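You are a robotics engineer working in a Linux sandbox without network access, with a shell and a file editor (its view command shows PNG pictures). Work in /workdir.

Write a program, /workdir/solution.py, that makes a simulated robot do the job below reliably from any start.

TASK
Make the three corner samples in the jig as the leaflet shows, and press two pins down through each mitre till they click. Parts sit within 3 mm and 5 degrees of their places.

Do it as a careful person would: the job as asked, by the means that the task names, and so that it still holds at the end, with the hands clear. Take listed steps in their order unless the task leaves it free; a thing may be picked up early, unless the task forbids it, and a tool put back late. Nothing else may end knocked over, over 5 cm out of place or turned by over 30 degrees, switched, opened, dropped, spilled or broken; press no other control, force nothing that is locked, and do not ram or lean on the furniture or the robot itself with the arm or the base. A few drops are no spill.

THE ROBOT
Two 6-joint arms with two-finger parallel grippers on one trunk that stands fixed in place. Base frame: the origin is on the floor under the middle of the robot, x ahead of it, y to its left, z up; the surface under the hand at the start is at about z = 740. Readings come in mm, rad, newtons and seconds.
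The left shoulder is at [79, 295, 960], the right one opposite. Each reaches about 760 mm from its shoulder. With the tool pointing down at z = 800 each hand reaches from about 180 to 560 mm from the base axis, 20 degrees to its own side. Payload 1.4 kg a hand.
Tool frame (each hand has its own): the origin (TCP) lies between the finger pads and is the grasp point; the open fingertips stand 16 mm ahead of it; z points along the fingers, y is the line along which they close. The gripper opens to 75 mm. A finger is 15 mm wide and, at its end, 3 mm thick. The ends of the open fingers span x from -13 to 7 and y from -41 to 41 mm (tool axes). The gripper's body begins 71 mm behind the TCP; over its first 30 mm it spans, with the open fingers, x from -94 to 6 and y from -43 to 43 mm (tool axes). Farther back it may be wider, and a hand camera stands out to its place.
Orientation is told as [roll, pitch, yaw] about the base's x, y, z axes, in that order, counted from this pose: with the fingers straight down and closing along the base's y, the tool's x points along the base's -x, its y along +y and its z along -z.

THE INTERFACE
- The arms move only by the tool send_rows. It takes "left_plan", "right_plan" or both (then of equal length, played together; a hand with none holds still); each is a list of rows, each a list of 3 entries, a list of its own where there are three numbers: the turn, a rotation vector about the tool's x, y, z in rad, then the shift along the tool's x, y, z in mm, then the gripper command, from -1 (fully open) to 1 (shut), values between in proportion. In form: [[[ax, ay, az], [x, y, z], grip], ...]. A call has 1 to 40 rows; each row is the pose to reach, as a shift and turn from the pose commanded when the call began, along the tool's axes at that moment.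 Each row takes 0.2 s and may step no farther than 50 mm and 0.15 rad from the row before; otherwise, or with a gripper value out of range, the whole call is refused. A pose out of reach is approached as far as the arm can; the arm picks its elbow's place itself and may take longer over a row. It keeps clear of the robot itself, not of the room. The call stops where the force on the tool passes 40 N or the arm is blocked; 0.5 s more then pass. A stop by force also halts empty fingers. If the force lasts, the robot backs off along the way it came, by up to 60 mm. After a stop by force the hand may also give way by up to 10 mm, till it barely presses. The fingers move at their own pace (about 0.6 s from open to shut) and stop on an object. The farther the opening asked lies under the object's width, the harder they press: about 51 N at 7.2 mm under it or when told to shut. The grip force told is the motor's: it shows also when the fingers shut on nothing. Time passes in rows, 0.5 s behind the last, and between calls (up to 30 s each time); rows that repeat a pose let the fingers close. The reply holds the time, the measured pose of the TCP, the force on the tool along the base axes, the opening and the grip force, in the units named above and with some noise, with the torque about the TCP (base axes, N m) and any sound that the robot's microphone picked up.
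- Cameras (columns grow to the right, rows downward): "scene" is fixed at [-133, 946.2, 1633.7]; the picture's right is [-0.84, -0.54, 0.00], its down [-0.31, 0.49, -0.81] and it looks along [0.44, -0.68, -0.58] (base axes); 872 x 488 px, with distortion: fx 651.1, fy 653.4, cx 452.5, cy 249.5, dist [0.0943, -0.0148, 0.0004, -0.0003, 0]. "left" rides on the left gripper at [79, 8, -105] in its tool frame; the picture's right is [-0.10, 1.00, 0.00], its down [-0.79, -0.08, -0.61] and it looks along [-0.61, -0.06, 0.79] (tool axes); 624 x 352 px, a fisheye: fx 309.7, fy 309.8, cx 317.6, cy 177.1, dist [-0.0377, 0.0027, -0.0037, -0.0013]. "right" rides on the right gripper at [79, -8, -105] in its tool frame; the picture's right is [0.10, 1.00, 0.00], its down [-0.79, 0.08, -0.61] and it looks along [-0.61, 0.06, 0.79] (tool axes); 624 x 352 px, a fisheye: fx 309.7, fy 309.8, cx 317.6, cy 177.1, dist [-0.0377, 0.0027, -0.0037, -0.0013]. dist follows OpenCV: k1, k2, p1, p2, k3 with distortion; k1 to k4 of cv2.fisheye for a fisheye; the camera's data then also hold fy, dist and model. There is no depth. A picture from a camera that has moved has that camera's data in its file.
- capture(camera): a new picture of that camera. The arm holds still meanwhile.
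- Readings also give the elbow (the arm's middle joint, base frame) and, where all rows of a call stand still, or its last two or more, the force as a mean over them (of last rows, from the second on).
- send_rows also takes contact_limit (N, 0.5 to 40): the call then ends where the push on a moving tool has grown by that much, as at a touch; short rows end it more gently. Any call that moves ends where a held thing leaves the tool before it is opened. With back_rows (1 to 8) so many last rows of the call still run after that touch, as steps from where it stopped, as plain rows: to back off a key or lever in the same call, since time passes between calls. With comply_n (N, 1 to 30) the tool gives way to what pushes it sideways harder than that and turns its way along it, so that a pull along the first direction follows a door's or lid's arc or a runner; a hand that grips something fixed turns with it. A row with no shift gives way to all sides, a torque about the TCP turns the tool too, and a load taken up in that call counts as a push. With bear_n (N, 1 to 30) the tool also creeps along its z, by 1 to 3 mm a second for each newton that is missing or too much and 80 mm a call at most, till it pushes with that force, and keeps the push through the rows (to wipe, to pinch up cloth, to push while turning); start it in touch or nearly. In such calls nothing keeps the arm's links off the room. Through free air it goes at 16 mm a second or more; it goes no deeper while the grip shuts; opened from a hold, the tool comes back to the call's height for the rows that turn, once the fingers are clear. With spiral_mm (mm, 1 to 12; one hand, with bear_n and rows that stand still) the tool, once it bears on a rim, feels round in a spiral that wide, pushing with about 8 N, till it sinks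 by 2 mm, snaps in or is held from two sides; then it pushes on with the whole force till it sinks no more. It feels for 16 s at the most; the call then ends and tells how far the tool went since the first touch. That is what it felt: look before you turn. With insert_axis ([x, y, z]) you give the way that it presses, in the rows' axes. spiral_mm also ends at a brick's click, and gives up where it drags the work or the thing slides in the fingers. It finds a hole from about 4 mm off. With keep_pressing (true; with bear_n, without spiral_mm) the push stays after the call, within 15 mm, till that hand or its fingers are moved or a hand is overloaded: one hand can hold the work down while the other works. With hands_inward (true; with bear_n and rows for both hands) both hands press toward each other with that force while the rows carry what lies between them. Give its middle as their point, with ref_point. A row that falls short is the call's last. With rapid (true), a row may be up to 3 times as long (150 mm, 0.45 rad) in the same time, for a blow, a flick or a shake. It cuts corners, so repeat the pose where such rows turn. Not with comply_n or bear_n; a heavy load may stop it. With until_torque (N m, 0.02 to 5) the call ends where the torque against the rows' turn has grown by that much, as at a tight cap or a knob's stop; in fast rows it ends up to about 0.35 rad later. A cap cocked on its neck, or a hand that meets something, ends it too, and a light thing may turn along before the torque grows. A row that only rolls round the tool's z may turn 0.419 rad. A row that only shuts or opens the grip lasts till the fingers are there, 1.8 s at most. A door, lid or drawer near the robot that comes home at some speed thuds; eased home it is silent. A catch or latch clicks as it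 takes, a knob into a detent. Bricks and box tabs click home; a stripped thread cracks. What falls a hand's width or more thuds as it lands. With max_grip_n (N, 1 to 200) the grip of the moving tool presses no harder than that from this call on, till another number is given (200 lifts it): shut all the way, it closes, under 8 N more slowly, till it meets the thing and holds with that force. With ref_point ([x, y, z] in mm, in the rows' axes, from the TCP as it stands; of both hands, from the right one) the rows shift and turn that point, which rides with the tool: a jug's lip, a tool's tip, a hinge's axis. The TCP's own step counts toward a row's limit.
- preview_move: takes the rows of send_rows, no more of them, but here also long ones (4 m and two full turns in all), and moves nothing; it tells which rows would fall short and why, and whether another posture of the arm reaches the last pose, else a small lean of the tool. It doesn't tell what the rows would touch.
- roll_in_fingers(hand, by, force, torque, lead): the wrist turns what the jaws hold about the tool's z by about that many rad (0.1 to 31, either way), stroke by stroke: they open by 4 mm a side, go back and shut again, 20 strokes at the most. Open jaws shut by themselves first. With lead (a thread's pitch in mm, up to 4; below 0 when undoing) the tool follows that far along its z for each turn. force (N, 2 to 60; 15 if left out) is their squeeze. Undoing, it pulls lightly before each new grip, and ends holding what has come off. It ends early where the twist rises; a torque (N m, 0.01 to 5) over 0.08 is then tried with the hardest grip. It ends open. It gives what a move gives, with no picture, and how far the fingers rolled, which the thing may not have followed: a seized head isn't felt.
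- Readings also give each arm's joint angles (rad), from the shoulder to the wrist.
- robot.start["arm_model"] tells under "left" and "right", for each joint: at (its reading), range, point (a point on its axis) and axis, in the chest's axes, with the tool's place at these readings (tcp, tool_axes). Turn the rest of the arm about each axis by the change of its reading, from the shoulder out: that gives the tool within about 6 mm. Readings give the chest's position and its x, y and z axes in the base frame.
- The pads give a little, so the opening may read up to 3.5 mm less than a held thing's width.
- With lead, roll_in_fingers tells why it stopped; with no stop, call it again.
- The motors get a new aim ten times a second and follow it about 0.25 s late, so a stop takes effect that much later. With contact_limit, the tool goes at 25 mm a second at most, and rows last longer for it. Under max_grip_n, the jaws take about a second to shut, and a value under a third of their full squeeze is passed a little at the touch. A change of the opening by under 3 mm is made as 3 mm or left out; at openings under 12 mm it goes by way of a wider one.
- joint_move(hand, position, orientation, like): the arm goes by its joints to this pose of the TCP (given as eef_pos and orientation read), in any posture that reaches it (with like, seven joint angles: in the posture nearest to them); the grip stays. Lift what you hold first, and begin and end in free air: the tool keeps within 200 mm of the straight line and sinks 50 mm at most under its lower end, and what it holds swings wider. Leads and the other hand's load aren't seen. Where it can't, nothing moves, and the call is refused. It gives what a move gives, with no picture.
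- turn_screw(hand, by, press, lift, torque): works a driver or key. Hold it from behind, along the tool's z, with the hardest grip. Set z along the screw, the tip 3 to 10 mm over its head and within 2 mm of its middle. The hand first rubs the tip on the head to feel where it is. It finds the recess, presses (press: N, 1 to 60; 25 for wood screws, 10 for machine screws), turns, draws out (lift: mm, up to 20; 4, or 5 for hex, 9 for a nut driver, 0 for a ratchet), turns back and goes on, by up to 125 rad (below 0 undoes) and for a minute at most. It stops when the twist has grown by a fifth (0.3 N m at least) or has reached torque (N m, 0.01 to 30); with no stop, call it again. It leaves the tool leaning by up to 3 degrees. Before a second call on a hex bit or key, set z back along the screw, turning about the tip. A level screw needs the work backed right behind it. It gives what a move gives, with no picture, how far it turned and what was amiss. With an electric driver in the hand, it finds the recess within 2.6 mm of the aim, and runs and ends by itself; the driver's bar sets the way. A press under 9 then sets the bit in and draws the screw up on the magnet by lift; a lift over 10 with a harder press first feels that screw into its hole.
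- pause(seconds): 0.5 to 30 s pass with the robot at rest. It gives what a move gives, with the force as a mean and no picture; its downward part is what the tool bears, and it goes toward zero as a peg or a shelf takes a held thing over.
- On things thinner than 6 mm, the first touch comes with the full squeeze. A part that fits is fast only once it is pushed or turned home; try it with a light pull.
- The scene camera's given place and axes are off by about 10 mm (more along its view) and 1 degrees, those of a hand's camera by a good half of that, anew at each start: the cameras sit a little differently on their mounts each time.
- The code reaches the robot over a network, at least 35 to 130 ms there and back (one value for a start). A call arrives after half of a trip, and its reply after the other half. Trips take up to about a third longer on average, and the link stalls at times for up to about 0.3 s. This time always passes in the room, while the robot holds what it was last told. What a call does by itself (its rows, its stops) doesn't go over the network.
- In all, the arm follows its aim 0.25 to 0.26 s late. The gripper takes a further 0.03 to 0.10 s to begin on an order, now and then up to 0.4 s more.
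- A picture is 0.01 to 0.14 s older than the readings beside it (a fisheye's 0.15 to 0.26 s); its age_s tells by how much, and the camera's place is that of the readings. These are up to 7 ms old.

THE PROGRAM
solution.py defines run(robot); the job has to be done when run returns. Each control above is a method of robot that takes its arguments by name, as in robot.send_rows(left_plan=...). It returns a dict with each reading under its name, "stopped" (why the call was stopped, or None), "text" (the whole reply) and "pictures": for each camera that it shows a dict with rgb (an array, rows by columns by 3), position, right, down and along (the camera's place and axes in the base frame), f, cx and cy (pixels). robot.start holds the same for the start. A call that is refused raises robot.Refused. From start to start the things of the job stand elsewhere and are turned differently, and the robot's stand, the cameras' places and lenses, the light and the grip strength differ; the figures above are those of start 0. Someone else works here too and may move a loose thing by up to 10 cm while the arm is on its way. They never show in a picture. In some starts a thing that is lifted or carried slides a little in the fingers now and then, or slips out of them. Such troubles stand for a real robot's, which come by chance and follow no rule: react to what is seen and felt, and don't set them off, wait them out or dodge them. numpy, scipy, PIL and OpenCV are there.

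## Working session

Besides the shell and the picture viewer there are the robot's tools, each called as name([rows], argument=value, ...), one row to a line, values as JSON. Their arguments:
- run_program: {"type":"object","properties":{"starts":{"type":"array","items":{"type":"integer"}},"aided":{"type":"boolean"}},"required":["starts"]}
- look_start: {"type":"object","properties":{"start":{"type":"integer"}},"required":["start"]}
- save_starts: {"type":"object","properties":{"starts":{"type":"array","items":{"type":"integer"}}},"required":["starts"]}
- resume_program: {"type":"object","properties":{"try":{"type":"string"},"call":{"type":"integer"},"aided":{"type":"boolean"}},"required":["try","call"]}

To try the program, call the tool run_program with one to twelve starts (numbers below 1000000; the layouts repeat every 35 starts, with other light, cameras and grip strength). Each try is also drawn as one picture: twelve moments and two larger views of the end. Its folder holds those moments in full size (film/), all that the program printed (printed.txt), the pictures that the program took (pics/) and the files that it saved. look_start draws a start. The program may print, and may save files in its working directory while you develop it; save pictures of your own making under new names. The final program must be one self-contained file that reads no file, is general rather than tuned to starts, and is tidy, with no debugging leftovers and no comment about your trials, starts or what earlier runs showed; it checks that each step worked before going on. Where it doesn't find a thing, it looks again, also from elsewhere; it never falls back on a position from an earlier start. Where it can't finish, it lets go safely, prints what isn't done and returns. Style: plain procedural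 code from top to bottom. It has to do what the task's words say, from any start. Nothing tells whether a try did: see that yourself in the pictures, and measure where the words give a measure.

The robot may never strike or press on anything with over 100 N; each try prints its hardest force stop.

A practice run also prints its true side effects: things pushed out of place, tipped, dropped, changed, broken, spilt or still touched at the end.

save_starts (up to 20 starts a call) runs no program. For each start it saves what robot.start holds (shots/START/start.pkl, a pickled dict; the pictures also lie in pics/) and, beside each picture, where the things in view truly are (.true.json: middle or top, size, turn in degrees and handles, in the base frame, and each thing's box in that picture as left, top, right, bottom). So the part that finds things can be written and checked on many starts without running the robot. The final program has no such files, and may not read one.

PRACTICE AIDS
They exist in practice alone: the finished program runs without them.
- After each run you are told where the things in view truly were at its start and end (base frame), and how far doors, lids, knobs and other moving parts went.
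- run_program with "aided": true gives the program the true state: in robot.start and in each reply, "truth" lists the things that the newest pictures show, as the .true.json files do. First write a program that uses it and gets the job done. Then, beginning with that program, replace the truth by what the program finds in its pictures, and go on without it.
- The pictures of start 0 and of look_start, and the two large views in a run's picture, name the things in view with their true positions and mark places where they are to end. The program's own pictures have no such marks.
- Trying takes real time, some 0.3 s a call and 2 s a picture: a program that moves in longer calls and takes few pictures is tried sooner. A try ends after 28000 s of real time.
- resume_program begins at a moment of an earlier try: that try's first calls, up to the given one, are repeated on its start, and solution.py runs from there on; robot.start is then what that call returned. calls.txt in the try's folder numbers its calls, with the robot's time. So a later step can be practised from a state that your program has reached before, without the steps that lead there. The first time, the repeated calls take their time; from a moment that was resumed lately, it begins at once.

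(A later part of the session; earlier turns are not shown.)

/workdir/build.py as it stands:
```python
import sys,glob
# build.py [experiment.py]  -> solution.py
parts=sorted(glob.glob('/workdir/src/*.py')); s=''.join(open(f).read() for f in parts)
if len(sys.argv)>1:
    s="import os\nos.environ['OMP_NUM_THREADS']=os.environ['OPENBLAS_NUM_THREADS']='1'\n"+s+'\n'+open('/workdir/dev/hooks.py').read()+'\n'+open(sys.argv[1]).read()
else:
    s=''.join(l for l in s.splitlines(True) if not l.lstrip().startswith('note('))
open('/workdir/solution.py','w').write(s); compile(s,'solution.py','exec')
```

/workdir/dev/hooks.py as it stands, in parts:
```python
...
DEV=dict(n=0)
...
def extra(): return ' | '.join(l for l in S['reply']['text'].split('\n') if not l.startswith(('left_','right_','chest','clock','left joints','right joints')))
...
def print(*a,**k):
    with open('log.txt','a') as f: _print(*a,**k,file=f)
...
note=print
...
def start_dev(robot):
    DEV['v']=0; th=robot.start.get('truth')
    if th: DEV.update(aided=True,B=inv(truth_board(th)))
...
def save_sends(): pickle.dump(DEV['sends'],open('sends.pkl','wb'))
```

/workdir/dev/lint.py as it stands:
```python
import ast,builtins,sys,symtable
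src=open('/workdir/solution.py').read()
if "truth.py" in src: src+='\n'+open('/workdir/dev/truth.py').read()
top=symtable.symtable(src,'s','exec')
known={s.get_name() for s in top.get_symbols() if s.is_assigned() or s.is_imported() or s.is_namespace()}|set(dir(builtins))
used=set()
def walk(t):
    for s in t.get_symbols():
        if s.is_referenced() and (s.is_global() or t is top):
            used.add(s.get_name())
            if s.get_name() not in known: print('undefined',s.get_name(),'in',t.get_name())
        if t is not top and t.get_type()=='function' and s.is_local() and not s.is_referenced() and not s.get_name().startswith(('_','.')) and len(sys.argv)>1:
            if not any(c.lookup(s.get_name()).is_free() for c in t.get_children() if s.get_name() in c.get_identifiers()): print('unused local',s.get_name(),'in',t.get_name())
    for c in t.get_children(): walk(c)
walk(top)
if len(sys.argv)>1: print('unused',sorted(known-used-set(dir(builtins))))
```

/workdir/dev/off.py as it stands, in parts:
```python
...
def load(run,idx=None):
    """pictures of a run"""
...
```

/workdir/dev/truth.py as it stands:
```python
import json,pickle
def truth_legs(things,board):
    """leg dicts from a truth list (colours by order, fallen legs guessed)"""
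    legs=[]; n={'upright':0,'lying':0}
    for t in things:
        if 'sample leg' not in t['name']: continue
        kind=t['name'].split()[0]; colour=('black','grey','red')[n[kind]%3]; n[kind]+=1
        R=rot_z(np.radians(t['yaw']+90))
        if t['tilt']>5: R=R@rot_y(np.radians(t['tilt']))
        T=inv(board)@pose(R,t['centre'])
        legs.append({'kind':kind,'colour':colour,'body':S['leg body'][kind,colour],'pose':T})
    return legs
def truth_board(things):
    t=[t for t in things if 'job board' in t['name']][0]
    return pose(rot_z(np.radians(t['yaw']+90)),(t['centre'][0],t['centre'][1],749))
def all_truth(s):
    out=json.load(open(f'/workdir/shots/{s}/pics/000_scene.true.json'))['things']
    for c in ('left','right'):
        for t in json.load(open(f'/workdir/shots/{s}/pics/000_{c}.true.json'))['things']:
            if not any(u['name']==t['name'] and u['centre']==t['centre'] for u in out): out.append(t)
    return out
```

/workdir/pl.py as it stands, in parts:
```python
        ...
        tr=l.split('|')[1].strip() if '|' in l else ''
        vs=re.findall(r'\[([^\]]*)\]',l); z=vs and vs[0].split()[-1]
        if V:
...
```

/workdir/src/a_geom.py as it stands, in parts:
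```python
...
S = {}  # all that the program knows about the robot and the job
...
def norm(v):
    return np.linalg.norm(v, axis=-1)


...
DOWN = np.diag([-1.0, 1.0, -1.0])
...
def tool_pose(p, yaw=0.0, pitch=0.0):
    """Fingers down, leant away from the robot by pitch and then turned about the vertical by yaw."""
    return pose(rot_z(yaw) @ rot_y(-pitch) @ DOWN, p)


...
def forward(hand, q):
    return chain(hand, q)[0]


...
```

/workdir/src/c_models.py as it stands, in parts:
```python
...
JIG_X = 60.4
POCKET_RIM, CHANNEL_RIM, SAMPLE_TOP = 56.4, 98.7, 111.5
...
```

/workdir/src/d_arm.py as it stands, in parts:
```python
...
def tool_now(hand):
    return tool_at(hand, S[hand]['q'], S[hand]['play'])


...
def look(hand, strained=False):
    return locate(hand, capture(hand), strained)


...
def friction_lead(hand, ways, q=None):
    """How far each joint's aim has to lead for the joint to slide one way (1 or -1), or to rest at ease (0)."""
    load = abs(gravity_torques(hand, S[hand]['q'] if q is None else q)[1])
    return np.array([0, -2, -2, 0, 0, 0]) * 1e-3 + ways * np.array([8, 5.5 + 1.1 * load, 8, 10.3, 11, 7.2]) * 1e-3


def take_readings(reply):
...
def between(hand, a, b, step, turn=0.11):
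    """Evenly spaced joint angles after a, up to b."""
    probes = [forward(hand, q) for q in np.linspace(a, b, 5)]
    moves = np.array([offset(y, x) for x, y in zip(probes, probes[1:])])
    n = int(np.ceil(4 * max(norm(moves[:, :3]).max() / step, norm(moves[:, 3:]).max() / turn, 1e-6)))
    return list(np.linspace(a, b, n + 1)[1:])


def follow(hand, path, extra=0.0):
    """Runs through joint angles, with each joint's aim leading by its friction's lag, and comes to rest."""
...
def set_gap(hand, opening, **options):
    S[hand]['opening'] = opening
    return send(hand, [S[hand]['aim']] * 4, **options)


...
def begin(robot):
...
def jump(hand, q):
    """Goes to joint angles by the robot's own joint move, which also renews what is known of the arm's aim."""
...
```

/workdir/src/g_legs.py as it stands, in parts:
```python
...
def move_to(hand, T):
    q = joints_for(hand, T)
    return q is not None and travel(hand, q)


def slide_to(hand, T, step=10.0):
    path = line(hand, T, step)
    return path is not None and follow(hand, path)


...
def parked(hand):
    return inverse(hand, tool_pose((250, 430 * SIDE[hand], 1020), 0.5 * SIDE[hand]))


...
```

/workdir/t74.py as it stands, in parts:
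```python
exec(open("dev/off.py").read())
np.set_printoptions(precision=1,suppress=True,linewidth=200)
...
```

View /workdir/tmp/o.png

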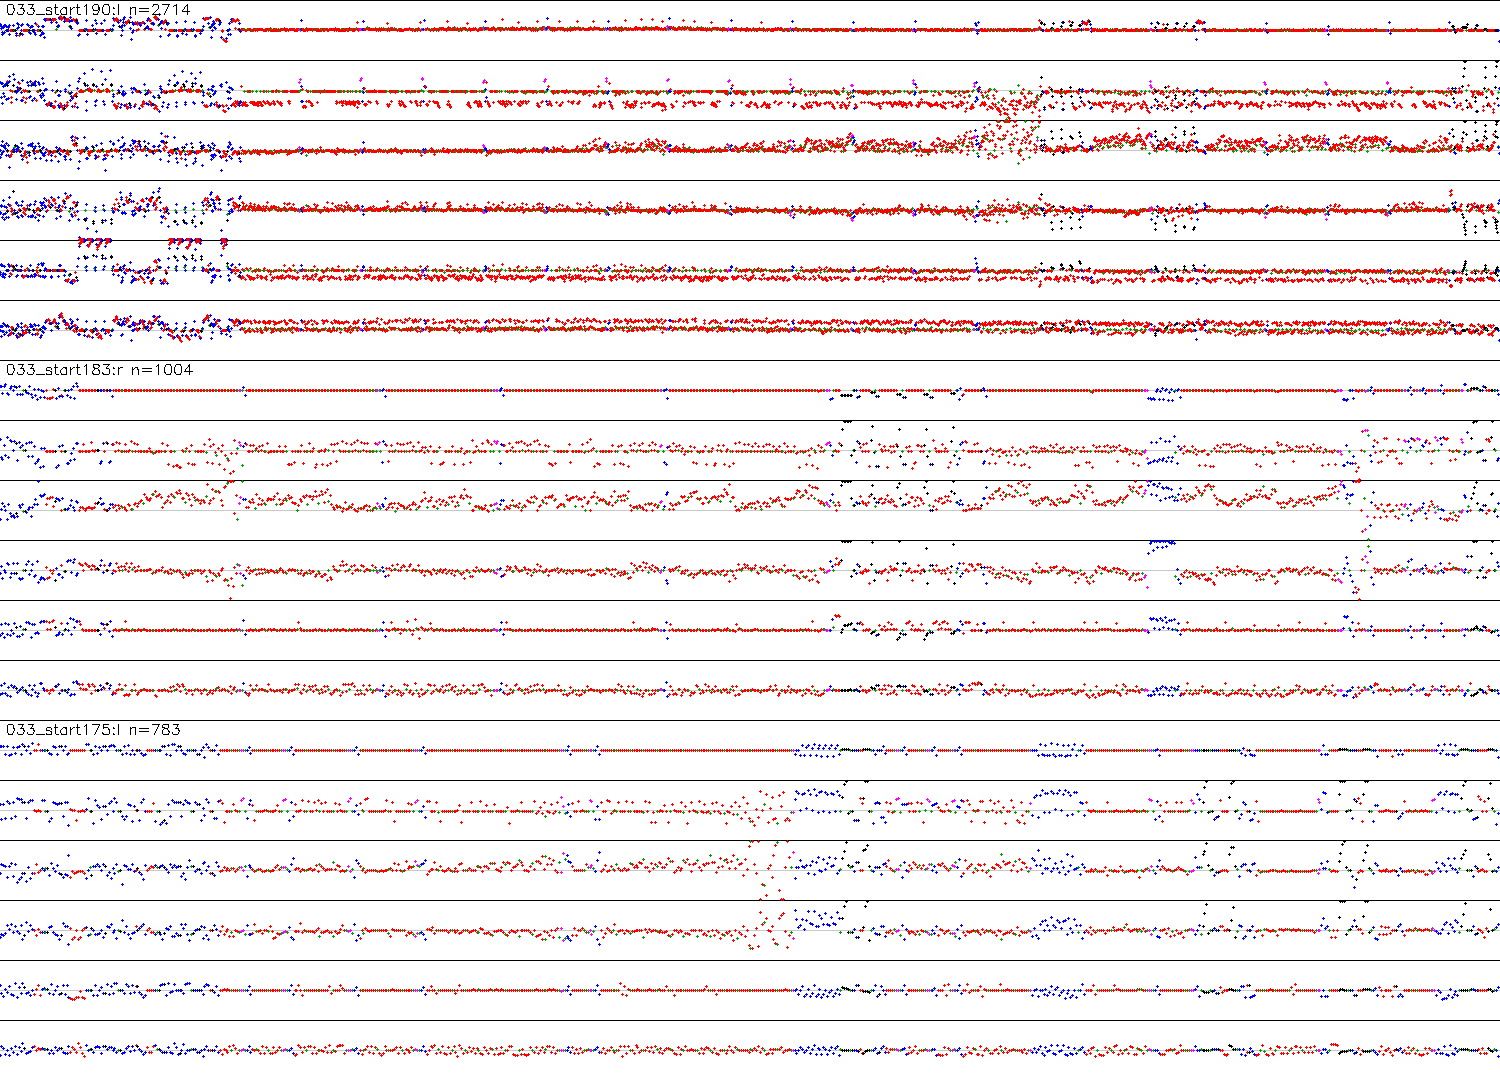

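```bash
cd /workdir && cat > exp/e17.py <<'E'
def jm(hand,q):
    a=S[hand]; before=(a['aim'].copy(),a['q'].copy()); T=forward(hand,q); t=S['reply']['clock']
    try: r=S['robot'].joint_move(hand=hand,position=T[:3,3].tolist(),orientation=Rotation.from_matrix(T[:3,:3]@DOWN).as_euler('xyz').tolist(),like=np.insert(q,2,0).tolist())
    except S['robot'].Refused as e: note('REFUSED',e); return False
    a['aim']=q; take_readings(r); DEV['sends'].append((hand,'jm',r['clock']-t,*before,q.copy(),a['q'].copy(),DEV['n'],DEV.get('tag'),a['force'])); return True
def run(robot):
    start_dev(robot); begin(robot); S['seeking']=False
    rng=np.random.default_rng(0); hand='right'; arm=S[hand]; jump(hand,parked(hand)); note(S['reply']['text'])
    for k,(q1,q2) in enumerate(((0.3,1.4),(0.62,0.95))):
        q=np.array([-0.1,q1,q2,np.pi-q1-q2-0.2-0.2*k,1.57,0]); DEV['tag']='go'; follow(hand,between(hand,arm['q'],q,30)); DEV['tag']='big%d'%k
        for n in range(24):
            d=rng.choice([-1,1],6)*rng.uniform(0.006,0.02,6); d=np.where(np.abs(arm['q']+d-q)>0.04,-d,d)
            jm(hand,arm['q']+d+friction_lead(hand,np.sign(d)))
        note(extra()); DEV['tag']='one%d'%k
        for n in range(24):
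            d=np.eye(6)[n%6]*rng.choice([-1,1])*0.006
            jm(hand,arm['q']+d+friction_lead(hand,np.sign(d)))
    DEV['tag']='near'; jump(hand,parked(hand)); set_gap(hand,3.0); S['seeking']=True
    P=np.array([JIG_X,-125-30,CHANNEL_RIM+16]); move_to(hand,tool_pose(P+(0,0,60),0.2,0.3)); look(hand); look(hand)
    for h in (40,25,15,10,6,3,1):
        slide_to(hand,tool_pose(P+(-14,0,h),0.2,0.3)); ok=jm(hand,arm['q']+friction_lead(hand,0)); note(h,ok,tool_now(hand)[:3,3]-P,S['reply']['clock'],extra())
    slide_to(hand,tool_pose(P+(0,0,60),0.2,0.3)); jump(hand,parked(hand)); save_sends()
E
python build.py exp/e17.py && python dev/lint.py
```

```text
(no output)
```

run_program(starts=[175], aided=true)

```text
start 175: the program ran to its end; ended at 113 s after 119 calls; force stops 0; side effects: none; picture: runs/034_start175/film.png
truly, at the start (base frame, mm): upright sample leg middle [331.0, 398.0, 799.0], turned -60.0 degrees; lying sample leg middle [460.0, -174.0, 764.0], turned 11.0 degrees; upright sample leg middle [381.0, 197.0, 799.0], turned -26.0 degrees; lying sample leg middle [555.0, -337.0, 764.0], turned 21.0 degrees; upright sample leg middle [633.0, 330.0, 799.0], turned -51.0 degrees; lying sample leg middle [343.0, -95.0, 764.0], turned -7.0 degrees; corner sample job board middle [480.0, 68.0, 757.0], turned -90.0 degrees; pinning jig middle [540.0, 68.0, 798.0], turned -90.0 degrees
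truly, at the end (base frame, mm): upright sample leg middle [331.0, 398.0, 799.0], turned -60.0 degrees; lying sample leg middle [460.0, -174.0, 764.0], turned 11.0 degrees; upright sample leg middle [381.0, 197.0, 799.0], turned -26.0 degrees; lying sample leg middle [555.0, -337.0, 764.0], turned 21.0 degrees; upright sample leg middle [633.0, 330.0, 799.0], turned -51.0 degrees; lying sample leg middle [343.0, -95.0, 764.0], turned -7.0 degrees; corner pin middle [420.0, 128.0, 761.0], turned -90.0 degrees; corner pin middle [420.0, 88.0, 761.0], turned -90.0 degrees; corner sample job board middle [480.0, 68.0, 757.0], turned -90.0 degrees; pinning jig middle [540.0, 68.0, 798.0], turned -90.0 degrees
```

```bash
cd /workdir; tail -22 runs/034*/log.txt | cut -c1-220; cat > t78.py <<'E'
import pickle,sys,glob,numpy as np
np.set_printoptions(precision=1,suppress=True,linewidth=200)
D=pickle.load(open(glob.glob('runs/'+sys.argv[1]+'*')[0]+'/sends.pkl','rb'))
for tag in sorted({x[8] for x in D if x[8]}):
    d=[x for x in D if x[8]==tag and x[1]=='jm']
    if not d: continue
    q0,aim,q=[np.array([x[k] for x in d]) for k in (4,5,6)]; o=''
    if tag.startswith('big'):
        for j in range(6):
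            mv=q[:,j]-q0[:,j]; lag=(aim-q)[:,j]*1e3
            hi,lo=lag[mv>.002].mean(),lag[mv<-.002].mean(); sd=np.r_[lag[mv>.002]-hi,lag[mv<-.002]-lo].std(); o+=' %5.1f+-%4.1f ~%3.1f|'%((hi+lo)/2,(hi-lo)/2,sd)
        print(tag,o,np.mean([x[2] for x in d]))
    else:
        print(tag); print(np.c_[(aim-q0)*1e3,(q-q0)*1e3][:14])
E
python t78.py 034
```

```text
left_finger_force: 0.1
left_joint angles: [0.384, 0.023, 0.0, 1.611, 1.504, 1.56, 0.386]
left_elbow: [83.9, 289.9, 1223.8]
right_eef_pos: [255.2, -434.2, 1018.3]
right_orientation: [-0.012, -0.011, -0.506]
right_ft_force: [-0.2, 0.4, 1.2]
right_torque: [-0.03, -0.01, -0.02]
right_finger_gap: 74.9
right_finger_force: 0.1
right_joint angles: [-0.581, 0.031, 0.0, 1.639, 1.459, 1.583, -0.075]
right_elbow: [84.1, -316.0, 1224.0]
chest position: [0.0, -0.1, 960.2]
chest axes: [[1.0, -0.0001, 0.0], [0.0001, 1.0, 0.0], [0.0, 0.0, 1.0]]


40 True [-14.52  -0.86  41.71] 100.3 
25 True [-14.17  -0.84  26.41] 102.3 
15 True [-14.64  -1.14  14.11] 104.2 
10 True [-13.19  -0.5   12.53] 106.0 
6 True [-12.83  -0.36   8.39] 107.8 
3 True [-13.48  -0.68   4.7 ] 109.6 
1 True [-11.97  -0.01   3.04] 111.4 
big0   -0.6+- 7.6 ~1.5|  -1.4+-15.0 ~4.0|  -2.7+- 8.1 ~3.2|   0.8+-10.1 ~3.2|  -0.7+- 8.7 ~2.3|  -0.6+- 7.3 ~1.7| 0.8083333333333332
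big1    0.2+- 7.9 ~1.3|  -3.7+-18.6 ~4.5|   0.7+- 7.6 ~5.9|  -0.7+-10.8 ~5.3|  -0.0+- 8.0 ~2.1|   0.5+- 7.4 ~2.0| 0.8125
near
[[  0.   -2.   -2.    0.    0.    0.    0.    0.7 -11.1   6.7   0.    0. ]
 [  0.   -2.   -2.    0.    0.    0.    0.   -1.    4.8  -2.4   0.   -0.1]
 [  0.   -2.   -2.    0.    0.    0.    0.    0.   -5.    3.4   0.    0. ]
 [  0.   -2.   -2.    0.    0.    0.    0.    0.    0.    0.    0.    0. ]
 [  0.   -2.   -2.    0.    0.    0.    0.    0.8  -4.1   5.7   0.   -0.1]
 [  0.   -2.   -2.    0.    0.    0.    0.    0.    3.2  -1.7   0.    0. ]
 [  0.   -2.   -2.    0.    0.    0.    0.    0.1  -0.4   0.    0.    0. ]]
one0
[[ 14.   -2.   -2.    0.    0.    0.    5.7   0.1  -0.9   0.4   0.    0.2]
 [  0.   18.1  -2.    0.    0.    0.    0.    1.2   1.1  -0.2  -0.4  -0.5]
 [  0.   -2.  -16.    0.    0.    0.    0.    0.3  -5.9   0.    0.   -0. ]
 [  0.   -2.   -2.  -16.3   0.    0.    0.    0.    0.6  -3.2   0.   -0.2]
 [  0.   -2.   -2.    0.   17.    0.    0.    0.    0.   -0.1   7.4  -0.3]
 [  0.   -2.   -2.    0.    0.   13.2   0.    0.1  -0.6   0.    0.    4.1]
 [-14.   -2.   -2.    0.    0.    0.   -5.8   0.   -0.6   2.1   0.   -0.7]
 [  0.   18.1  -2.    0.    0.    0.    0.    1.1   0.4  -0.8   0.    0. ]
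 [  0.   -2.   12.    0.    0.    0.    0.    0.    0.2   0.    0.    0. ]
 [  0.   -2.   -2.   16.3   0.    0.    0.    0.   -0.1   3.3   0.   -0.3]
 [  0.   -2.   -2.    0.  -17.    0.    0.   -0.    0.3  -0.4  -8.2  -0.1]
 [  0.   -2.   -2.    0.    0.  -13.2   0.    0.6  -1.2   0.    0.1  -2.3]
 [ 14.   -2.   -2.    0.    0.    0.    4.3   0.    0.5  -1.1   0.1  -0.3]
 [  0.  -22.1  -2.    0.    0.    0.    0.   -4.8  -0.2   0.2   1.6   0. ]]
one1
[[-14.   -2.   -2.    0.    0.    0.   -4.9   1.3  -6.9   6.6   0.   -0.2]
 [  0.   20.6  -2.    0.    0.    0.    0.    5.4   0.8  -0.2   0.   -0.4]
 [  0.   -2.  -16.    0.    0.    0.    0.    0.   -2.3  -0.4   0.   -0.5]
 [  0.   -2.   -2.   16.3   0.    0.    0.   -0.5  -0.2   0.2   0.    0.1]
 [  0.   -2.   -2.    0.   17.    0.    0.    0.    3.2  -4.4  10.3   0. ]
 [  0.   -2.   -2.    0.    0.  -13.2   0.    0.    0.    0.    0.   -3.9]
 [ 14.   -2.   -2.    0.    0.    0.    6.3   0.2  -3.5   2.2   0.    0.3]
 [  0.  -24.7  -2.    0.    0.    0.    0.   -7.7   0.    0.5  -0.9  -0.5]
 [  0.   -2.   12.    0.    0.    0.    0.    0.   10.    3.5   0.   -0.8]
 [  0.   -2.   -2.  -16.3   0.    0.    0.   -1.1  -2.3  -5.6   0.    0. ]
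 [  0.   -2.   -2.    0.  -17.    0.    0.    0.   -0.2   0.   -5.9   0. ]
 [  0.   -2.   -2.    0.    0.  -13.2   0.    0.   -0.4   0.    0.   -3.2]
 [-14.   -2.   -2.    0.    0.    0.   -5.1   0.3  -1.6   2.2   1.5  -1. ]
 [  0.   20.6  -2.    0.    0.    0.    0.    1.6   0.1  -0.1   0.    0. ]]
```

```bash
cd /workdir && cat > t79.py <<'E'
exec(open("dev/off.py").read())
import re
rows=[]
for run in sorted(glob.glob('runs/'+sys.argv[1]+'*')):
    D=pickle.load(open(run+'/sends.pkl','rb')); dips={x[7]+1:x for x in D if x[1]=='dip'}
    L=[re.sub(r'\[ +','[',l).strip() for l in open(run+'/log.txt')]
    for i,l in enumerate(L):
        if l.startswith('pin '): name=l.split("'")[1]; pitch=float(re.search(r'array\(\[([\d.]+)',l)[1]) if 'array' in l else 0
        if l.startswith('aimed'):
            V=lambda s,k:np.array([float(x) for x in re.findall(r'\[([^\]]*)\]',s)[k].split()])
            ds=[]
            for m in L[i+1:]:
                if m.startswith('dip'): ds.append(m)
                elif not m.startswith('STOP'): break
            if not ds: continue
            n=int(ds[0].split()[1]); x=dips.get(n)
            if x is None: continue
            rows.append((run[-3:],name,pitch,int(l.split()[1]),V(l,0),V(l,1),V(ds[0],0),V(ds[-1],0),x[4][2],(x[6]-x[4])*1e3))
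ok=[r for r in rows if r[3]<15]
print(len(rows),len(ok))
for lo,hi in ((0.4,0.9),(0.9,1.0),(1.0,1.1),(1.1,1.2),(1.2,3)):
    r=[x for x in ok if lo<=x[8]<hi]
    if r: print(lo,hi,len(r),'hit %.2f'%np.mean([x[7][2]<-1.3 for x in r]),'land rms',np.sqrt(np.mean([(x[6][:2]-x[5][:2])**2 for x in r],0)),'mean',np.mean([x[6][:2]-x[5][:2] for x in r],0),'kick rms',np.sqrt(np.mean([x[9]**2 for x in r],0)))
for lo,hi in ((0,0.5),(0.5,1),(1,1.5),(1.5,2.5),(2.5,30)):
    r=[x for x in ok if lo<=norm(x[6][:2])<hi]
    print('landed',lo,hi,len(r),'hit %.2f'%np.mean([x[7][2]<-1.3 for x in r]))
for c in ('red','grey','black'):
    r=[x for x in ok if x[1]==c and not x[5].any()]; print(c,len(r),np.mean([x[7][2]<-1.3 for x in r]))
for p in np.arange(.1,.9,.1):
    r=[x for x in ok if abs(x[2]-p)<.01 and not x[5].any()]; print('%.1f'%p,len(r),np.mean([x[7][2]<-1.3 for x in r]) if r else '')
for x in ok:
    if x[7][2]>-1.3 and not x[5].any() and norm(x[6][:2])<0.8: print(x[0],x[1],x[2],x[6],x[7],x[9].round())
E
python t79.py 033
```

```text
165 133
0.4 0.9 29 hit 0.45 land rms [1.16 0.54] mean [0.19 0.18] kick rms [ 0.   16.44 13.05  6.3   1.    1.29]
0.9 1.0 22 hit 0.50 land rms [1.49 0.59] mean [ 0.69 -0.19] kick rms [ 0.   13.65  5.38  4.45  0.42  0.92]
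1.0 1.1 32 hit 0.53 land rms [1.14 0.38] mean [-0.27 -0.06] kick rms [ 0.   14.03  5.23  3.9   0.57  0.47]
1.1 1.2 32 hit 0.50 land rms [1.01 0.41] mean [-0.17 -0.05] kick rms [ 0.   14.56  4.66  3.54  0.49  0.46]
1.2 3 16 hit 0.44 land rms [1.15 0.71] mean [0.24 0.24] kick rms [ 0.   14.47  6.32  4.4   0.38  0.35]
landed 0 0.5 17 hit 0.47
landed 0.5 1 31 hit 0.71
landed 1 1.5 40 hit 0.50
landed 1.5 2.5 34 hit 0.38
landed 2.5 30 11 hit 0.09
red 25 0.64
grey 30 0.43333333333333335
black 29 0.7241379310344828
0.1 0 
0.2 0 
0.3 4 1.0
0.4 9 0.6666666666666666
0.5 22 0.7272727272727273
0.6 30 0.6333333333333333
0.7 18 0.2222222222222222
0.8 1 1.0
175 black 0.4 [-0.32  0.07 -0.6 ] [-0.02  0.32 -0.79] [ 0. 14. -3.  3.  0. -1.]
175 black 0.4 [-0.34  0.3  -0.31] [-0.28  0.38 -0.41] [ 0. 14. -5.  5.  0.  0.]
181 grey 0.7 [ 0.29 -0.3   0.09] [ 1.52 -0.82  0.06] [ 0. 14. -2.  0.  0.  0.]
181 grey 0.7 [ 0.34 -0.22  0.07] [ 1.21 -0.57  0.06] [ 0. 10. -1. -1.  0.  0.]
184 black 0.5 [ 0.21 -0.21  0.31] [ 0.27 -0.06  0.13] [ 0. 11.  0. -1.  0. -0.]
184 grey 0.6 [0.23 0.4  0.3 ] [0.37 0.49 0.27] [ 0.  8.  1. -1.  0.  0.]
186 red 0.6 [0.41 0.24 0.06] [ 0.62  0.35 -0.01] [ 0.  7.  5. -4. -0.  0.]
191 red 0.7 [-0.11 -0.01  0.03] [ 0.2   0.14 -0.17] [ 0.  8.  4. -3.  0.  0.]
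191 red 0.7 [-0.14 -0.13  0.07] [-0.2  -0.09  0.08] [ 0.  6.  2. -0.  0.  0.]
191 black 0.5 [ 0.06  0.76 -0.46] [ 0.29  0.77 -0.41] [ 0. 18. -5.  4.  3.  0.]
193 grey 0.7 [ 0.74 -0.07  0.09] [ 1.7  -0.47  0.06] [ 0. 15. -6.  5.  0.  0.]
```

```bash
cd /workdir && cat > t80.py <<'E'
import re,sys,glob
run,name,k=sys.argv[1:4]; on=False; out=''
for l in open(glob.glob('runs/'+run+'*')[0]+'/log.txt'):
    l=re.sub(r' +',' ',re.sub(r'\[ +','[',l)).strip().replace(' ]',']'); l=re.sub(r'(\.\d)\d+',r'\1',l)
    if l.startswith('pin '): on="('%s', %s)"%(name,k) in l
    if on and l.split()[0] in sys.argv[4].split(','): print(l[:150])
E
python t80.py 033_start188 black 0 push,after,pressed,STOP | awk 'NR<=18'; echo; python t80.py 033_start186 grey 0 push,after,pressed | tail -22;  python t80.py 033_start184 grey 1 push,after,pressed | tail -14
```

```text
push 4 [0.7 -0.1 9.7] [0.5 0. 4.3] 2.7 | [1.6 0. 10.] t4
push 8 [0.8 -0.0 9.1] [0.3 0.6 8.7] 2.7 | [1.6 1. 9.] t4
push 12 [0.8 0.0 8.8] [-2.6 -0.8 12.1] 2.7 | [1.6 1. 9.] t4
push 16 [0.7 0.0 8.7] [0. -0.1 16.7] 2.7 | [1.6 1. 9.] t4
push 20 [0.9 0.1 8.5] [-2.7 -1.3 20.9] 2.7 | [1.6 1. 8.] t4
push 24 [0.9 0.1 8.4] [-1.6 -0.5 23.6] 2.7 | [1.6 1. 8.] t4
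push 28 [0.9 0.2 8.2] [0.1 0.1 28.3] 2.7 | [1.6 1. 8.] t4
STOP right stopped in row 6 (right hand): the arm was blocked (hand on something outside); the commanded pose is now the measured one stops so far: 1 
push 32 [1.1 0.5 8.6] [-3.5 -0.8 5.] 2.7 | [1.6 1. 9.] t4 stops so far: 1 | stopped in row 6 (right hand): the arm was blocked (hand on something outs
after 264 8.6 | [1.6 1. 9.] t4
push 4 [-4.6 -3.0 2.3] [-0.5 -1.6 7.2] 2.7 | [1.6 1. 9.] t5 stops so far: 1
push 8 [-4.5 -3.0 2.2] [0.1 -0.1 10.4] 2.7 | [1.6 1. 9.] t5 stops so far: 1
push 12 [-4.5 -2.8 1.9] [-2.5 -0.7 14.9] 2.7 | [1.6 1. 8.] t5 stops so far: 1
push 16 [-4.5 -2.8 1.6] [-2.1 -1.1 19.6] 2.7 | [1.6 1. 8.] t5 stops so far: 1
push 20 [-4.5 -2.8 1.4] [-2.6 -1.3 23.4] 2.7 | [1.6 1. 8.] t5 stops so far: 1
push 24 [-4.5 -2.9 1.4] [-1.3 -0.3 25.5] 2.7 | [1.6 1. 8.] t5 stops so far: 1
STOP right stopped in row 7 (right hand): the arm was blocked (hand on something outside); the commanded pose is now the measured one stops so far: 2 
push 28 [-4.3 -2.9 1.5] [-3.5 -1.5 3.9] 2.7 | [1.6 1. 8.] t4 stops so far: 2 | stopped in row 7 (right hand): the arm was blocked (hand on something o

push 20 [-0.4 1.6 7.4] [-1.1 -0.2 20.1] 2.4 | [0.6 1. 7.] t1
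after 252 7.4 | [0.6 1. 7.] t1
push 4 [-2.5 1.6 5.6] [-1. 0.5 7.5] 0.0 | [0.6 -1. 7.] t2
push 8 [-6.3 3.8 1.7] [-0.8 0.4 9.4] 0.0 | [0.6 0. 6.] t2
push 12 [-6.4 4.0 1.1] [-0.8 1.2 13.4] 0.0 | [0.6 0. 6.] t2
push 16 [-6.7 4.3 0.6] [-2. 0.6 15.6] 0.0 | [0.6 0. 5.] t2
push 20 [-7.0 4.5 0.4] [-3.1 1.3 21.4] 0.0 | [0.6 1. 5.] t2
pressed 259 False 0.4 | [0.6 1. 5.] t2
push 4 [-4.1 2.4 2.1] [-1.2 0.8 4.2] 0.0 | [1.6 -1. 5.] t2
push 8 [-5.4 3.0 1.5] [-0.6 1.3 9.] 0.0 | [0.6 0. 5.] t1
push 12 [-5.4 3.1 1.1] [-2.6 1.4 12.8] 0.0 | [0.6 0. 5.] t1
push 16 [-5.4 3.3 0.8] [-1.1 0.9 16.3] 0.0 | [0.6 0. 4.] t1
push 20 [-5.6 3.6 0.4] [-2.8 0.6 20.5] 0.0 | [0.6 0. 4.] t2
pressed 266 False 0.4 | [0.6 0. 4.] t2
push 4 [-3.2 3.6 1.2] [0.2 0.7 5.5] 0.0 | [0.6 0. 4.] t1
push 8 [-3.2 3.7 1.0] [0.4 -0.1 8.9] 0.0 | [0.6 0. 4.] t1
push 12 [-3.4 3.9 0.7] [0.4 -0.4 12.4] 0.0 | [0.6 0. 4.] t1
push 16 [-3.5 4.0 0.5] [-1. 2. 16.9] 0.0 | [0.6 0. 4.] t1
pressed 272 False 0.5 | [0.6 0. 4.] t1
push 4 [-0.6 1.2 4.7] [-0.7 -0.1 6.4] 0.0 | [1.6 -1. 4.] t2
push 8 [-2.4 2.2 1.9] [0.4 -0.1 9.] 0.0 | [-0.4 0. 1.] t0 heard: snap
pressed 276 True 1.9 | [-0.4 0. 1.] t0
after 225 6.6 | [-0.4 0. 7.] t1
push 4 [-4.8 -2.7 5.1] [-0.2 0.1 3.6] 0.0 | [1.6 0. 7.] t1
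push 8 [-5.7 -3.3 1.9] [-1.7 -0.1 7.1] 0.0 | [0.6 0. 4.] t1
push 12 [-5.9 -3.2 1.7] [-0.3 0.2 14.5] 0.0 | [0.6 0. 4.] t1
push 16 [-5.9 -3.2 1.5] [-1.9 -1.4 17.] 0.0 | [0.6 0. 4.] t1
push 20 [-6.1 -3.3 1.4] [-1.7 -1.3 20.8] 0.0 | [0.6 0. 4.] t1
push 24 [-6.2 -3.3 1.4] [-2.2 -0.6 25.3] 0.0 | [0.6 0. 4.] t1
push 28 [-6.7 -3.4 1.2] [-1. 0.2 28.6] 0.0 | [0.6 0. 4.] t1
push 32 [-7.2 -3.4 1.1] [-0.8 0.1 32.3] 0.0 | [-0.4 0. 4.] t0
pressed 235 False 1.1 | [-0.4 0. 4.] t0
push 4 [-4.5 -1.6 1.9] [0.8 1. 7.2] 0.0 | [1.6 0. 3.] t1
push 8 [-4.7 -1.8 1.7] [0.3 -0.6 10.2] 0.0 | [1.6 0. 3.] t1
push 12 [-4.7 -1.8 1.6] [-1.1 -0.7 12.3] 0.0 | [1.6 0. 3.] t1 heard: snap
pressed 240 True 1.6 | [1.6 0. 3.] t1
```

```bash
cd /workdir && F() { sed -e 's/  */ /g' -e 's/\[ /[/g' | cut -c1-${1:-190}; }; grep -E "take|^pin" runs/033_start179/log.txt | F; echo; for s in 176 179 190 193; do echo == $s; grep -E "^upright|^lying|found|STOP|LOST" runs/033_start$s/log.txt | head -22 | F 170; done; echo; grep -A14 "^lying grey" runs/033_start179/log.txt | head -24 | F
```

```text
pin ('red', 0) ('right', array([0.8 , 0.35, 0.5 ])) t 1355 
 take 4 gap 14.0 [1.65 0.32 11.98]
 take 4 gap 14.0 [1.5 0.29 11.09]
 take 4 gap 14.0 [-0.26 0.22 10.69]
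pin ('black', 0) ('left', array([0.5 , -0.3 , -0.11])) t 1409 
 take 0 gap 2.5 [2.2 0.19 11.98]
pin ('red', 1) ('right', array([0.7 , 0.28, 0.49])) t 1658 
 take 5 gap 14.0 [1.38 -0.81 12.7 ]
 take 5 gap 14.0 [1.19 0.19 11.42]
 take 5 gap 14.0 [0.72 -0.75 10.15]
pin ('black', 1) ('left', array([0.5 , -0.09, -0.13])) t 1698 
 take 1 gap 2.9 [1.83 -0.31 12.29]

== 176
 found 1 14 missing [('upright', 'red'), ('upright', 'grey')]
 found 1 17 missing [('upright', 'grey')]
 found 0.7 19 missing [('upright', 'grey')]
 found 0.5 23 missing [('upright', 'grey')]
 found 0.2 26 missing [('upright', 'grey')]
 found 0 30 missing [('upright', 'grey')]
 found 0 34 missing [('upright', 'grey')]
upright red t 316 right n1 c4.8 w18 skew0.0 from [-101. -1. 81.] [-0.16 0.07 -0.98] to [60. -82. 112.] [0. 0.17 -0.98] seat0.0
 found 1 48 missing []
upright grey t 393 None
upright black t 393 left n1 c4.0 w18 skew0.0 from [-150. 201. 60.] [-0.04 -0.34 -0.94] to [60. 166. 92.] [0. -0.34 -0.94] seat0.0
upright grey t 434 None
lying red t 434 right n1 c4.7 w18 skew0.0 from [-93. -162. 36.] [0. 0. -1.] to [57. -126. 124.] [0.1 -0. -1. ] seat1.2
lying black t 474 right n2 c8.5 w18 skew0.0 from [-120. -263. 28.] [0. -0. -1.] to [-120. -0. 28.] [0. 0. -1.] rest
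lying black t 500 left n1 c5.5 w18 skew0.0 from [-146. 27. 34.] [0.43 -0.48 -0.77] to [60. 162. 115.] [0. -0.64 -0.77] seat0.0
== 179
 found 1 14 missing []
upright red t 59 left n2 c8.5 w18 skew0.0 from [-85. 416. 61.] [0. 0. -1.] to [-121. 121. 61.] [-0. 0. -1.] rest
upright red t 106 right n1 c5.4 w30 skew0.0 from [-122. 116. 65.] [0.32 0.56 -0.76] to [56. -90. 111.] [0.64 0. -0.77] seat0.6
 found 1 25 missing [('upright', 'red')]
 found 1 27 missing []
upright red t 166 right n1 c5.4 w30 skew0.0 from [-120. 115. 69.] [0.4 0.5 -0.77] to [56. -90. 111.] [0.64 0. -0.77] seat0.6
 found 1 33 missing [('upright', 'red')]
 found 1 35 missing []
upright red t 233 right n1 c5.5 w30 skew0.0 from [-115. 116. 69.] [0.47 0.43 -0.77] to [56. -90. 111.] [0.64 0. -0.77] seat0.6
 found 1 41 missing [('upright', 'red')]
 found 1 43 missing [('upright', 'red')]
 found 0.7 45 missing []
upright red t 332 right n1 c5.5 w30 skew0.0 from [-112. 113. 69.] [0.51 0.39 -0.77] to [56. -90. 111.] [0.64 0. -0.77] seat0.6
 found 1 51 missing [('upright', 'red')]
 found 1 53 missing [('upright', 'red')]
 found 0.7 55 missing []
upright red t 432 right n1 c5.5 w30 skew0.0 from [-109. 110. 69.] [0.57 0.31 -0.77] to [56. -90. 111.] [0.64 0. -0.77] seat0.6
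 found 1 61 missing []
upright red t 492 right n1 c5.6 w30 skew0.0 from [-107. 108. 69.] [0.6 0.22 -0.77] to [56. -90. 111.] [0.64 0. -0.77] seat0.6
 found 1 67 missing []
upright red t 548 right n1 c5.7 w30 skew0.0 from [-106. 106. 67.] [0.75 0.15 -0.64] to [54. -90. 110.] [0.77 0. -0.64] seat0.6
upright grey t 579 left n2 c8.2 w18 skew0.0 from [-97. 174. 61.] [0. -0. -1.] to [-30. 242. 61.] [0. 0. -1.] rest
== 190
 found 1 14 missing [('lying', 'red')]
 found 1 16 missing [('lying', 'red')]
 found 0.7 18 missing []
upright red t 122 left n1 c4.1 w18 skew0.0 from [24. 263. 60.] [-0.11 -0.49 -0.87] to [60. -83. 91.] [0. -0.5 -0.87] seat0.0
upright grey t 190 left n1 c4.4 w18 skew0.0 from [-150. 339. 91.] [0.08 -0.16 -0.98] to [60. 46. 122.] [0. -0.17 -0.98] seat0.0
upright black t 248 left n1 c3.3 w18 skew0.0 from [-103. 154. 60.] [-0.34 0.04 -0.94] to [60. 166. 92.] [0. -0.34 -0.94] seat0.0
lying red t 300 right n3 c13.4 w18 skew0.0 from [213. -322. 15.] [0.06 -0.16 -0.98] to [-116. 49. 24.] [-0.06 0.16 -0.98] rest
 found 1 45 missing []
lying red t 350 right n3 c13.4 w18 skew0.0 from [212. -322. 15.] [0.06 -0.16 -0.98] to [-116. 49. 24.] [-0.06 0.16 -0.98] rest
 STOP right stopped in row 40 (right hand): the held thing left the tool; the commanded pose is now the measured one stopped in row 40 (right hand): the held thing left t
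 LOST 0.0 stopped in row 40 (right hand): the held thing left the tool; the commanded pose is now the measured one
 found 1 52 missing []
lying red t 427 left n3 c13.1 w18 skew0.0 from [-115. 75. 24.] [-0. -0. -1.] to [-120. 60. 24.] [-0. -0. -1.] rest
lying red t 473 left n2 c10.1 w18 skew0.0 from [-118. 69. 22.] [-0.03 -0.64 -0.77] to [-120. 233. 57.] [0. 0.77 -0.64] rest
lying red t 506 left n1 c5.5 w18 skew0.0 from [-117. 266. 87.] [-0. -0.77 -0.64] to [60. -88. 115.] [0. -0.64 -0.77] seat0.0
 found 1 79 missing []
lying red t 676 left n1 c5.1 w18 skew0.0 from [19. 244. 34.] [0.64 -0.02 -0.77] to [60. -88. 115.] [0. -0.64 -0.77] seat0.0
 found 1 85 missing []
lying red t 733 left n3 c14.9 w30 skew0.0 from [104. 260. 22.] [-0. 0. -1.] to [-28. 245. 22.] [-0. 0. -1.] rest
lying red t 773 left n2 c11.1 w30 skew0.0 from [-33. 224. 20.] [0.19 0.46 -0.87] to [39. 240. 66.] [0.87 -0. -0.5 ] rest
lying grey t 813 right n1 c5.8 w18 skew0.0 from [-109. -65. 35.] [-0.3 -0.17 -0.94] to [60. -34. 119.] [0. 0.34 -0.94] seat0.4
lying black t 860 right n1 c4.7 w18 skew0.0 from [-40. -238. 35.] [0.5 0.02 -0.87] to [60. 150. 116.] [0. 0.5 -0.87] seat0.0
== 193
 found 1 14 missing []
upright red t 63 None
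upright grey t 63 left n1 c5.4 w30 skew0.0 from [-21. 12. 69.] [0.51 -0.39 -0.77] to [56. 35. 111.] [0.64 0. -0.77] seat0.6
upright black t 113 left n2 c8.2 w18 skew0.0 from [-138. 359. 61.] [0. -0. -1.] to [-119. 61. 61.] [0. 0. -1.] rest
upright black t 142 left n1 c5.2 w30 skew0.0 from [-127. 64. 70.] [0.43 -0.25 -0.87] to [53. 160. 112.] [0.5 0. -0.87] seat0.6
upright red t 171 None
lying grey t 171 right n1 c9.1 w18 skew0.0 from [-65. -405. 36.] [-0.17 -0.03 -0.98] to [54. -42. 123.] [0.24 0.17 -0.96] seat2.9
lying black t 229 right n2 c11.8 w18 skew0.0 from [130. -369. 26.] [0.33 -0.55 -0.77] to [-123. 174. 26.] [0.31 0.56 -0.77] rest
lying black t 272 left n1 c7.0 w18 skew0.0 from [-128. 162. 36.] [0.09 0.15 -0.98] to [54. 147. 123.] [0.24 -0.17 -0.96] seat2.9
 found 1 50 missing []
lying black t 325 left n2 c13.4 w30 skew0.0 from [-66. 148. 20.] [0.35 0.54 -0.77] to [-120. 131. 52.] [-0. -0.77 -0.64] rest
lying black t 352 left n1 c7.8 w18 skew0.0 from [-140. 119. 46.] [0.87 0.02 -0.5 ] to [55. 121. 122.] [0.17 -0.5 -0.85] seat2.3
 STOP left stopped in row 4 (left hand): the arm was blocked; the commanded pose is now the measured one stops so far: 1 | stopped in row 4 (left hand): the arm was block

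lying grey t 844 left n1 c6.0 w18 skew0.0 from [-140. 52. 34.] [0.33 0.37 -0.87] to [57. 6. 122.] [0.08 -0.5 -0.86] seat1.2
 leg 112 0.61 93 [-4.4 -4. -0.3 0.2 -0.8 -21.5]
 leg 113 0.61 93 [0. -0.1 -0.2 -1.2 1. 1.2]
 gap 17.3 [-0.7 0.4 -1.1 -0.6 0.7 -0.2]
 slid? 0.61 0.65
 grasp 114 0.61 55 [-0.4 -0.2 0.4 -1. -58. -3.4]
 grasp 115 0.61 56 [-0. -0. -0. -2.5 25.1 4.3]
 grasp 116 0.58 34 [0.4 -0. -0.3 -1.8 -7.3 2.8]
 above [-0.4 1.1 7.5 0.4 -5. -9.3]
 down tilt 6 lift 6.4 [0.72 -0.43 1.97] [-1.2 1.9 4.1] | true [-1 1 8] y0 t6 
 lean | true [-1 1 9] y0 t6 
 free 21.2 | true [-2 1 6] y0 t11 
 tip [-13.15 2.79 103.86] [-11.17 3.67 106.85] | true [-1 1 6] y0 t6 
 tip [-13.15 2.79 103.86] [-6.89 3.17 113.02] | true [0 0 2] y0 t12 
 open | true [0 0 2] y0 t12 
--
lying grey t 900 left n1 c12.6 w18 skew5.1 from [61. 36. 116.] [0.22 -0.61 -0.76] to [56. 37. 122.] [0.11 -0.64 -0.76] seat1.7
 leg 119 0.50 83 [-0.1 -0.7 0.2 -6.9 -6.4 -7.8]
 leg 120 0.59 64 [-0.2 0.4 -0. 3. 1.6 0.6]
 gap 22.0 [-1.7 1.6 -1.5 17.6 -17. -44.4]
 found 1 124 missing [('lying', 'grey')]
 found 1 126 missing [('lying', 'grey')]
 found 0.7 128 missing [('lying', 'grey')]
 found 0.5 132 missing [('lying', 'grey')]
```

```bash
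cd /workdir && F() { sed -e 's/  */ /g' -e 's/\[ /[/g' | cut -c1-${1:-190}; }; sed -n '/^upright red t 106/,/^upright red t 166/p' runs/033_start179/log.txt | F; echo ...; sed -n '/^lying grey t 844/,/^lying grey t 900/p' runs/033_start179/log.txt | tail -4 | F; sed -n '/^lying grey t 900/,/^pin/p' runs/033_start179/log.txt | tail -n +8| F 120 | head -14; echo == 190;  sed -n '/^lying red t 300/,/^lying red t 427/p' runs/033_start190/log.txt | F 140;  sed -n '/^lying red t 506/,/^lying red t 676/p' runs/033_start190/log.txt | F 140 | awk 'NR<14 || /open|other/'; echo == 193; sed -n '/^lying black t 272/,/^lying black t 325/p' runs/033_start193/log.txt | F 140; grep -E "^(upright|lying) red" runs/033_start193/log.txt
```

```text
upright red t 106 right n1 c5.4 w30 skew0.0 from [-122. 116. 65.] [0.32 0.56 -0.76] to [56. -90. 111.] [0.64 0. -0.77] seat0.6
 leg 20 0.55 158 [-0.8 4.2 1.1 -6. 24.8 -64. ]
 leg 21 0.51 112 [-0.6 -1.2 0.8 -6.5 6.5 15.8]
 gap 23.0 [-0.3 -0.2 -0.4 -2. 0.5 -0.2]
 found 1 25 missing [('upright', 'red')]
 found 1 27 missing []
upright red t 166 right n1 c5.4 w30 skew0.0 from [-120. 115. 69.] [0.4 0.5 -0.77] to [56. -90. 111.] [0.64 0. -0.77] seat0.6
...
 tip [-13.15 2.79 103.86] [-6.89 3.17 113.02] | true [0 0 2] y0 t12 
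 open | true [0 0 2] y0 t12 
 sits 118 [0.21 0.23 0.17 0.16 0.51 0.16] [1 0 0 0 0 0] [0.2 -0.1 1.4 1.5 1.1 3.5] | true [0 0 2] y0 t12 
lying grey t 900 left n1 c12.6 w18 skew5.1 from [61. 36. 116.] [0.22 -0.61 -0.76] to [56. 37. 122.] [0.11 -0.64 -0.76] seat1.7
 found 0.5 132 missing [('lying', 'grey')]
 found 0.2 136 missing [('lying', 'grey')]
 found 0 140 missing [('lying', 'grey')]
 found 0 144 missing []
lying grey t 1173 None
lying black t 1173 right n2 c11.4 w18 skew0.0 from [129. -394. 24.] [0.42 0.64 -0.64] to [-135. 97. 24.] [0.42 0.64 -0.6
 leg 145 0.39 55 [0.1 -0.5 0. -0.3 -1.9 1.4]
 leg 146 0.45 49 [-0.2 0.1 0. -0. -0.6 11. ]
 gap 17.3 [-4.5 2. -9.7 10.8 8.5 1.3]
 slid? 0.04 0.23
 grasp 147 0.23 13 [1.3 -0. 6.8 -0.1 191.9 0. ]
 other destination
 grasp 148 0.22 16 [0. -0. -0. 0.7 2.2 -0.8]
 open | true [-177 -282 -82] y0 t180 
== 190
lying red t 300 right n3 c13.4 w18 skew0.0 from [213. -322. 15.] [0.06 -0.16 -0.98] to [-116. 49. 24.] [-0.06 0.16 -0.98] rest
 leg 40 0.29 141 [-0.8 1.3 -0. 7.1 11. 5.1]
 leg 41 0.06 176 [-0.1 -1.1 0. -3.7 -2.2 -62.1]
 found 1 45 missing []
lying red t 350 right n3 c13.4 w18 skew0.0 from [212. -322. 15.] [0.06 -0.16 -0.98] to [-116. 49. 24.] [-0.06 0.16 -0.98] rest
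 leg 46 0.38 181 [-1.2 0.2 0. 10.5 5.9 5.6]
 leg 47 0.26 105 [0. 0.4 -0. -2.1 1.4 -1.2]
 gap 17.1 [-3. 0.6 -3.5 0.2 4.9 5.2]
 slid? 0.30 0.30
 grasp 48 0.30 107 [-0.2 -0.2 1.4 1.4 1.3 -13.4]
 STOP right stopped in row 40 (right hand): the held thing left the tool; the commanded pose is now the measured one stopped in row 40 (righ
 LOST 0.0 stopped in row 40 (right hand): the held thing left the tool; the commanded pose is now the measured one
 found 1 52 missing []
lying red t 427 left n3 c13.1 w18 skew0.0 from [-115. 75. 24.] [-0. -0. -1.] to [-120. 60. 24.] [-0. -0. -1.] rest
lying red t 506 left n1 c5.5 w18 skew0.0 from [-117. 266. 87.] [-0. -0.77 -0.64] to [60. -88. 115.] [0. -0.64 -0.77] seat0.0
 leg 63 0.51 135 [-0.1 0.2 -0.2 -5.5 -1.3 10.7]
 leg 64 0.44 118 [-0.2 -0.1 -0.2 0.2 1.6 1.1]
 gap 17.1 [4. 3.9 -1.4 3.5 1.8 -12. ]
 grasp 65 0.43 68 [0.5 0.2 -1. 2.4 -4. 3.6]
 slid? 0.36 0.36
 grasp 66 0.36 60 [0.2 -0. -0.5 -1.9 -3.3 0. ]
 grasp 67 0.32 53 [-0.1 -0. -0.1 0.6 -3.6 -0.7]
 above [-15. 5.5 11.2 10.5 56.3 -12.7]
 down tilt 0 lift 0.0 [-16.79 3.42 9.68] [-3.5 3.3 9.6] | true [-17 3 11] y-2 t4 
 down tilt 0 lift 0.0 [-17.88 3.2 9.95] [-2.8 2.6 3.9] | true [-17 3 12] y-2 t3 
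 down tilt 0 lift 0.0 [-17.95 3.18 9.82] [-2.8 1.2 1.8] | true [-18 3 12] y-2 t3 
 grasp 68 0.34 59 [-0.2 0. 0.3 1.8 -1. 0.1]
 other destination
 open | true [-4 368 -82] y88 t1 
== 193
lying black t 272 left n1 c7.0 w18 skew0.0 from [-128. 162. 36.] [0.09 0.15 -0.98] to [54. 147. 123.] [0.24 -0.17 -0.96] seat2.9
 leg 46 0.00 80 [-0.2 0.2 -0. -0. -0. -8.5]
 found 1 50 missing []
lying black t 325 left n2 c13.4 w30 skew0.0 from [-66. 148. 20.] [0.35 0.54 -0.77] to [-120. 131. 52.] [-0. -0.77 -0.64] rest
upright red t 63 None
upright red t 171 None
```

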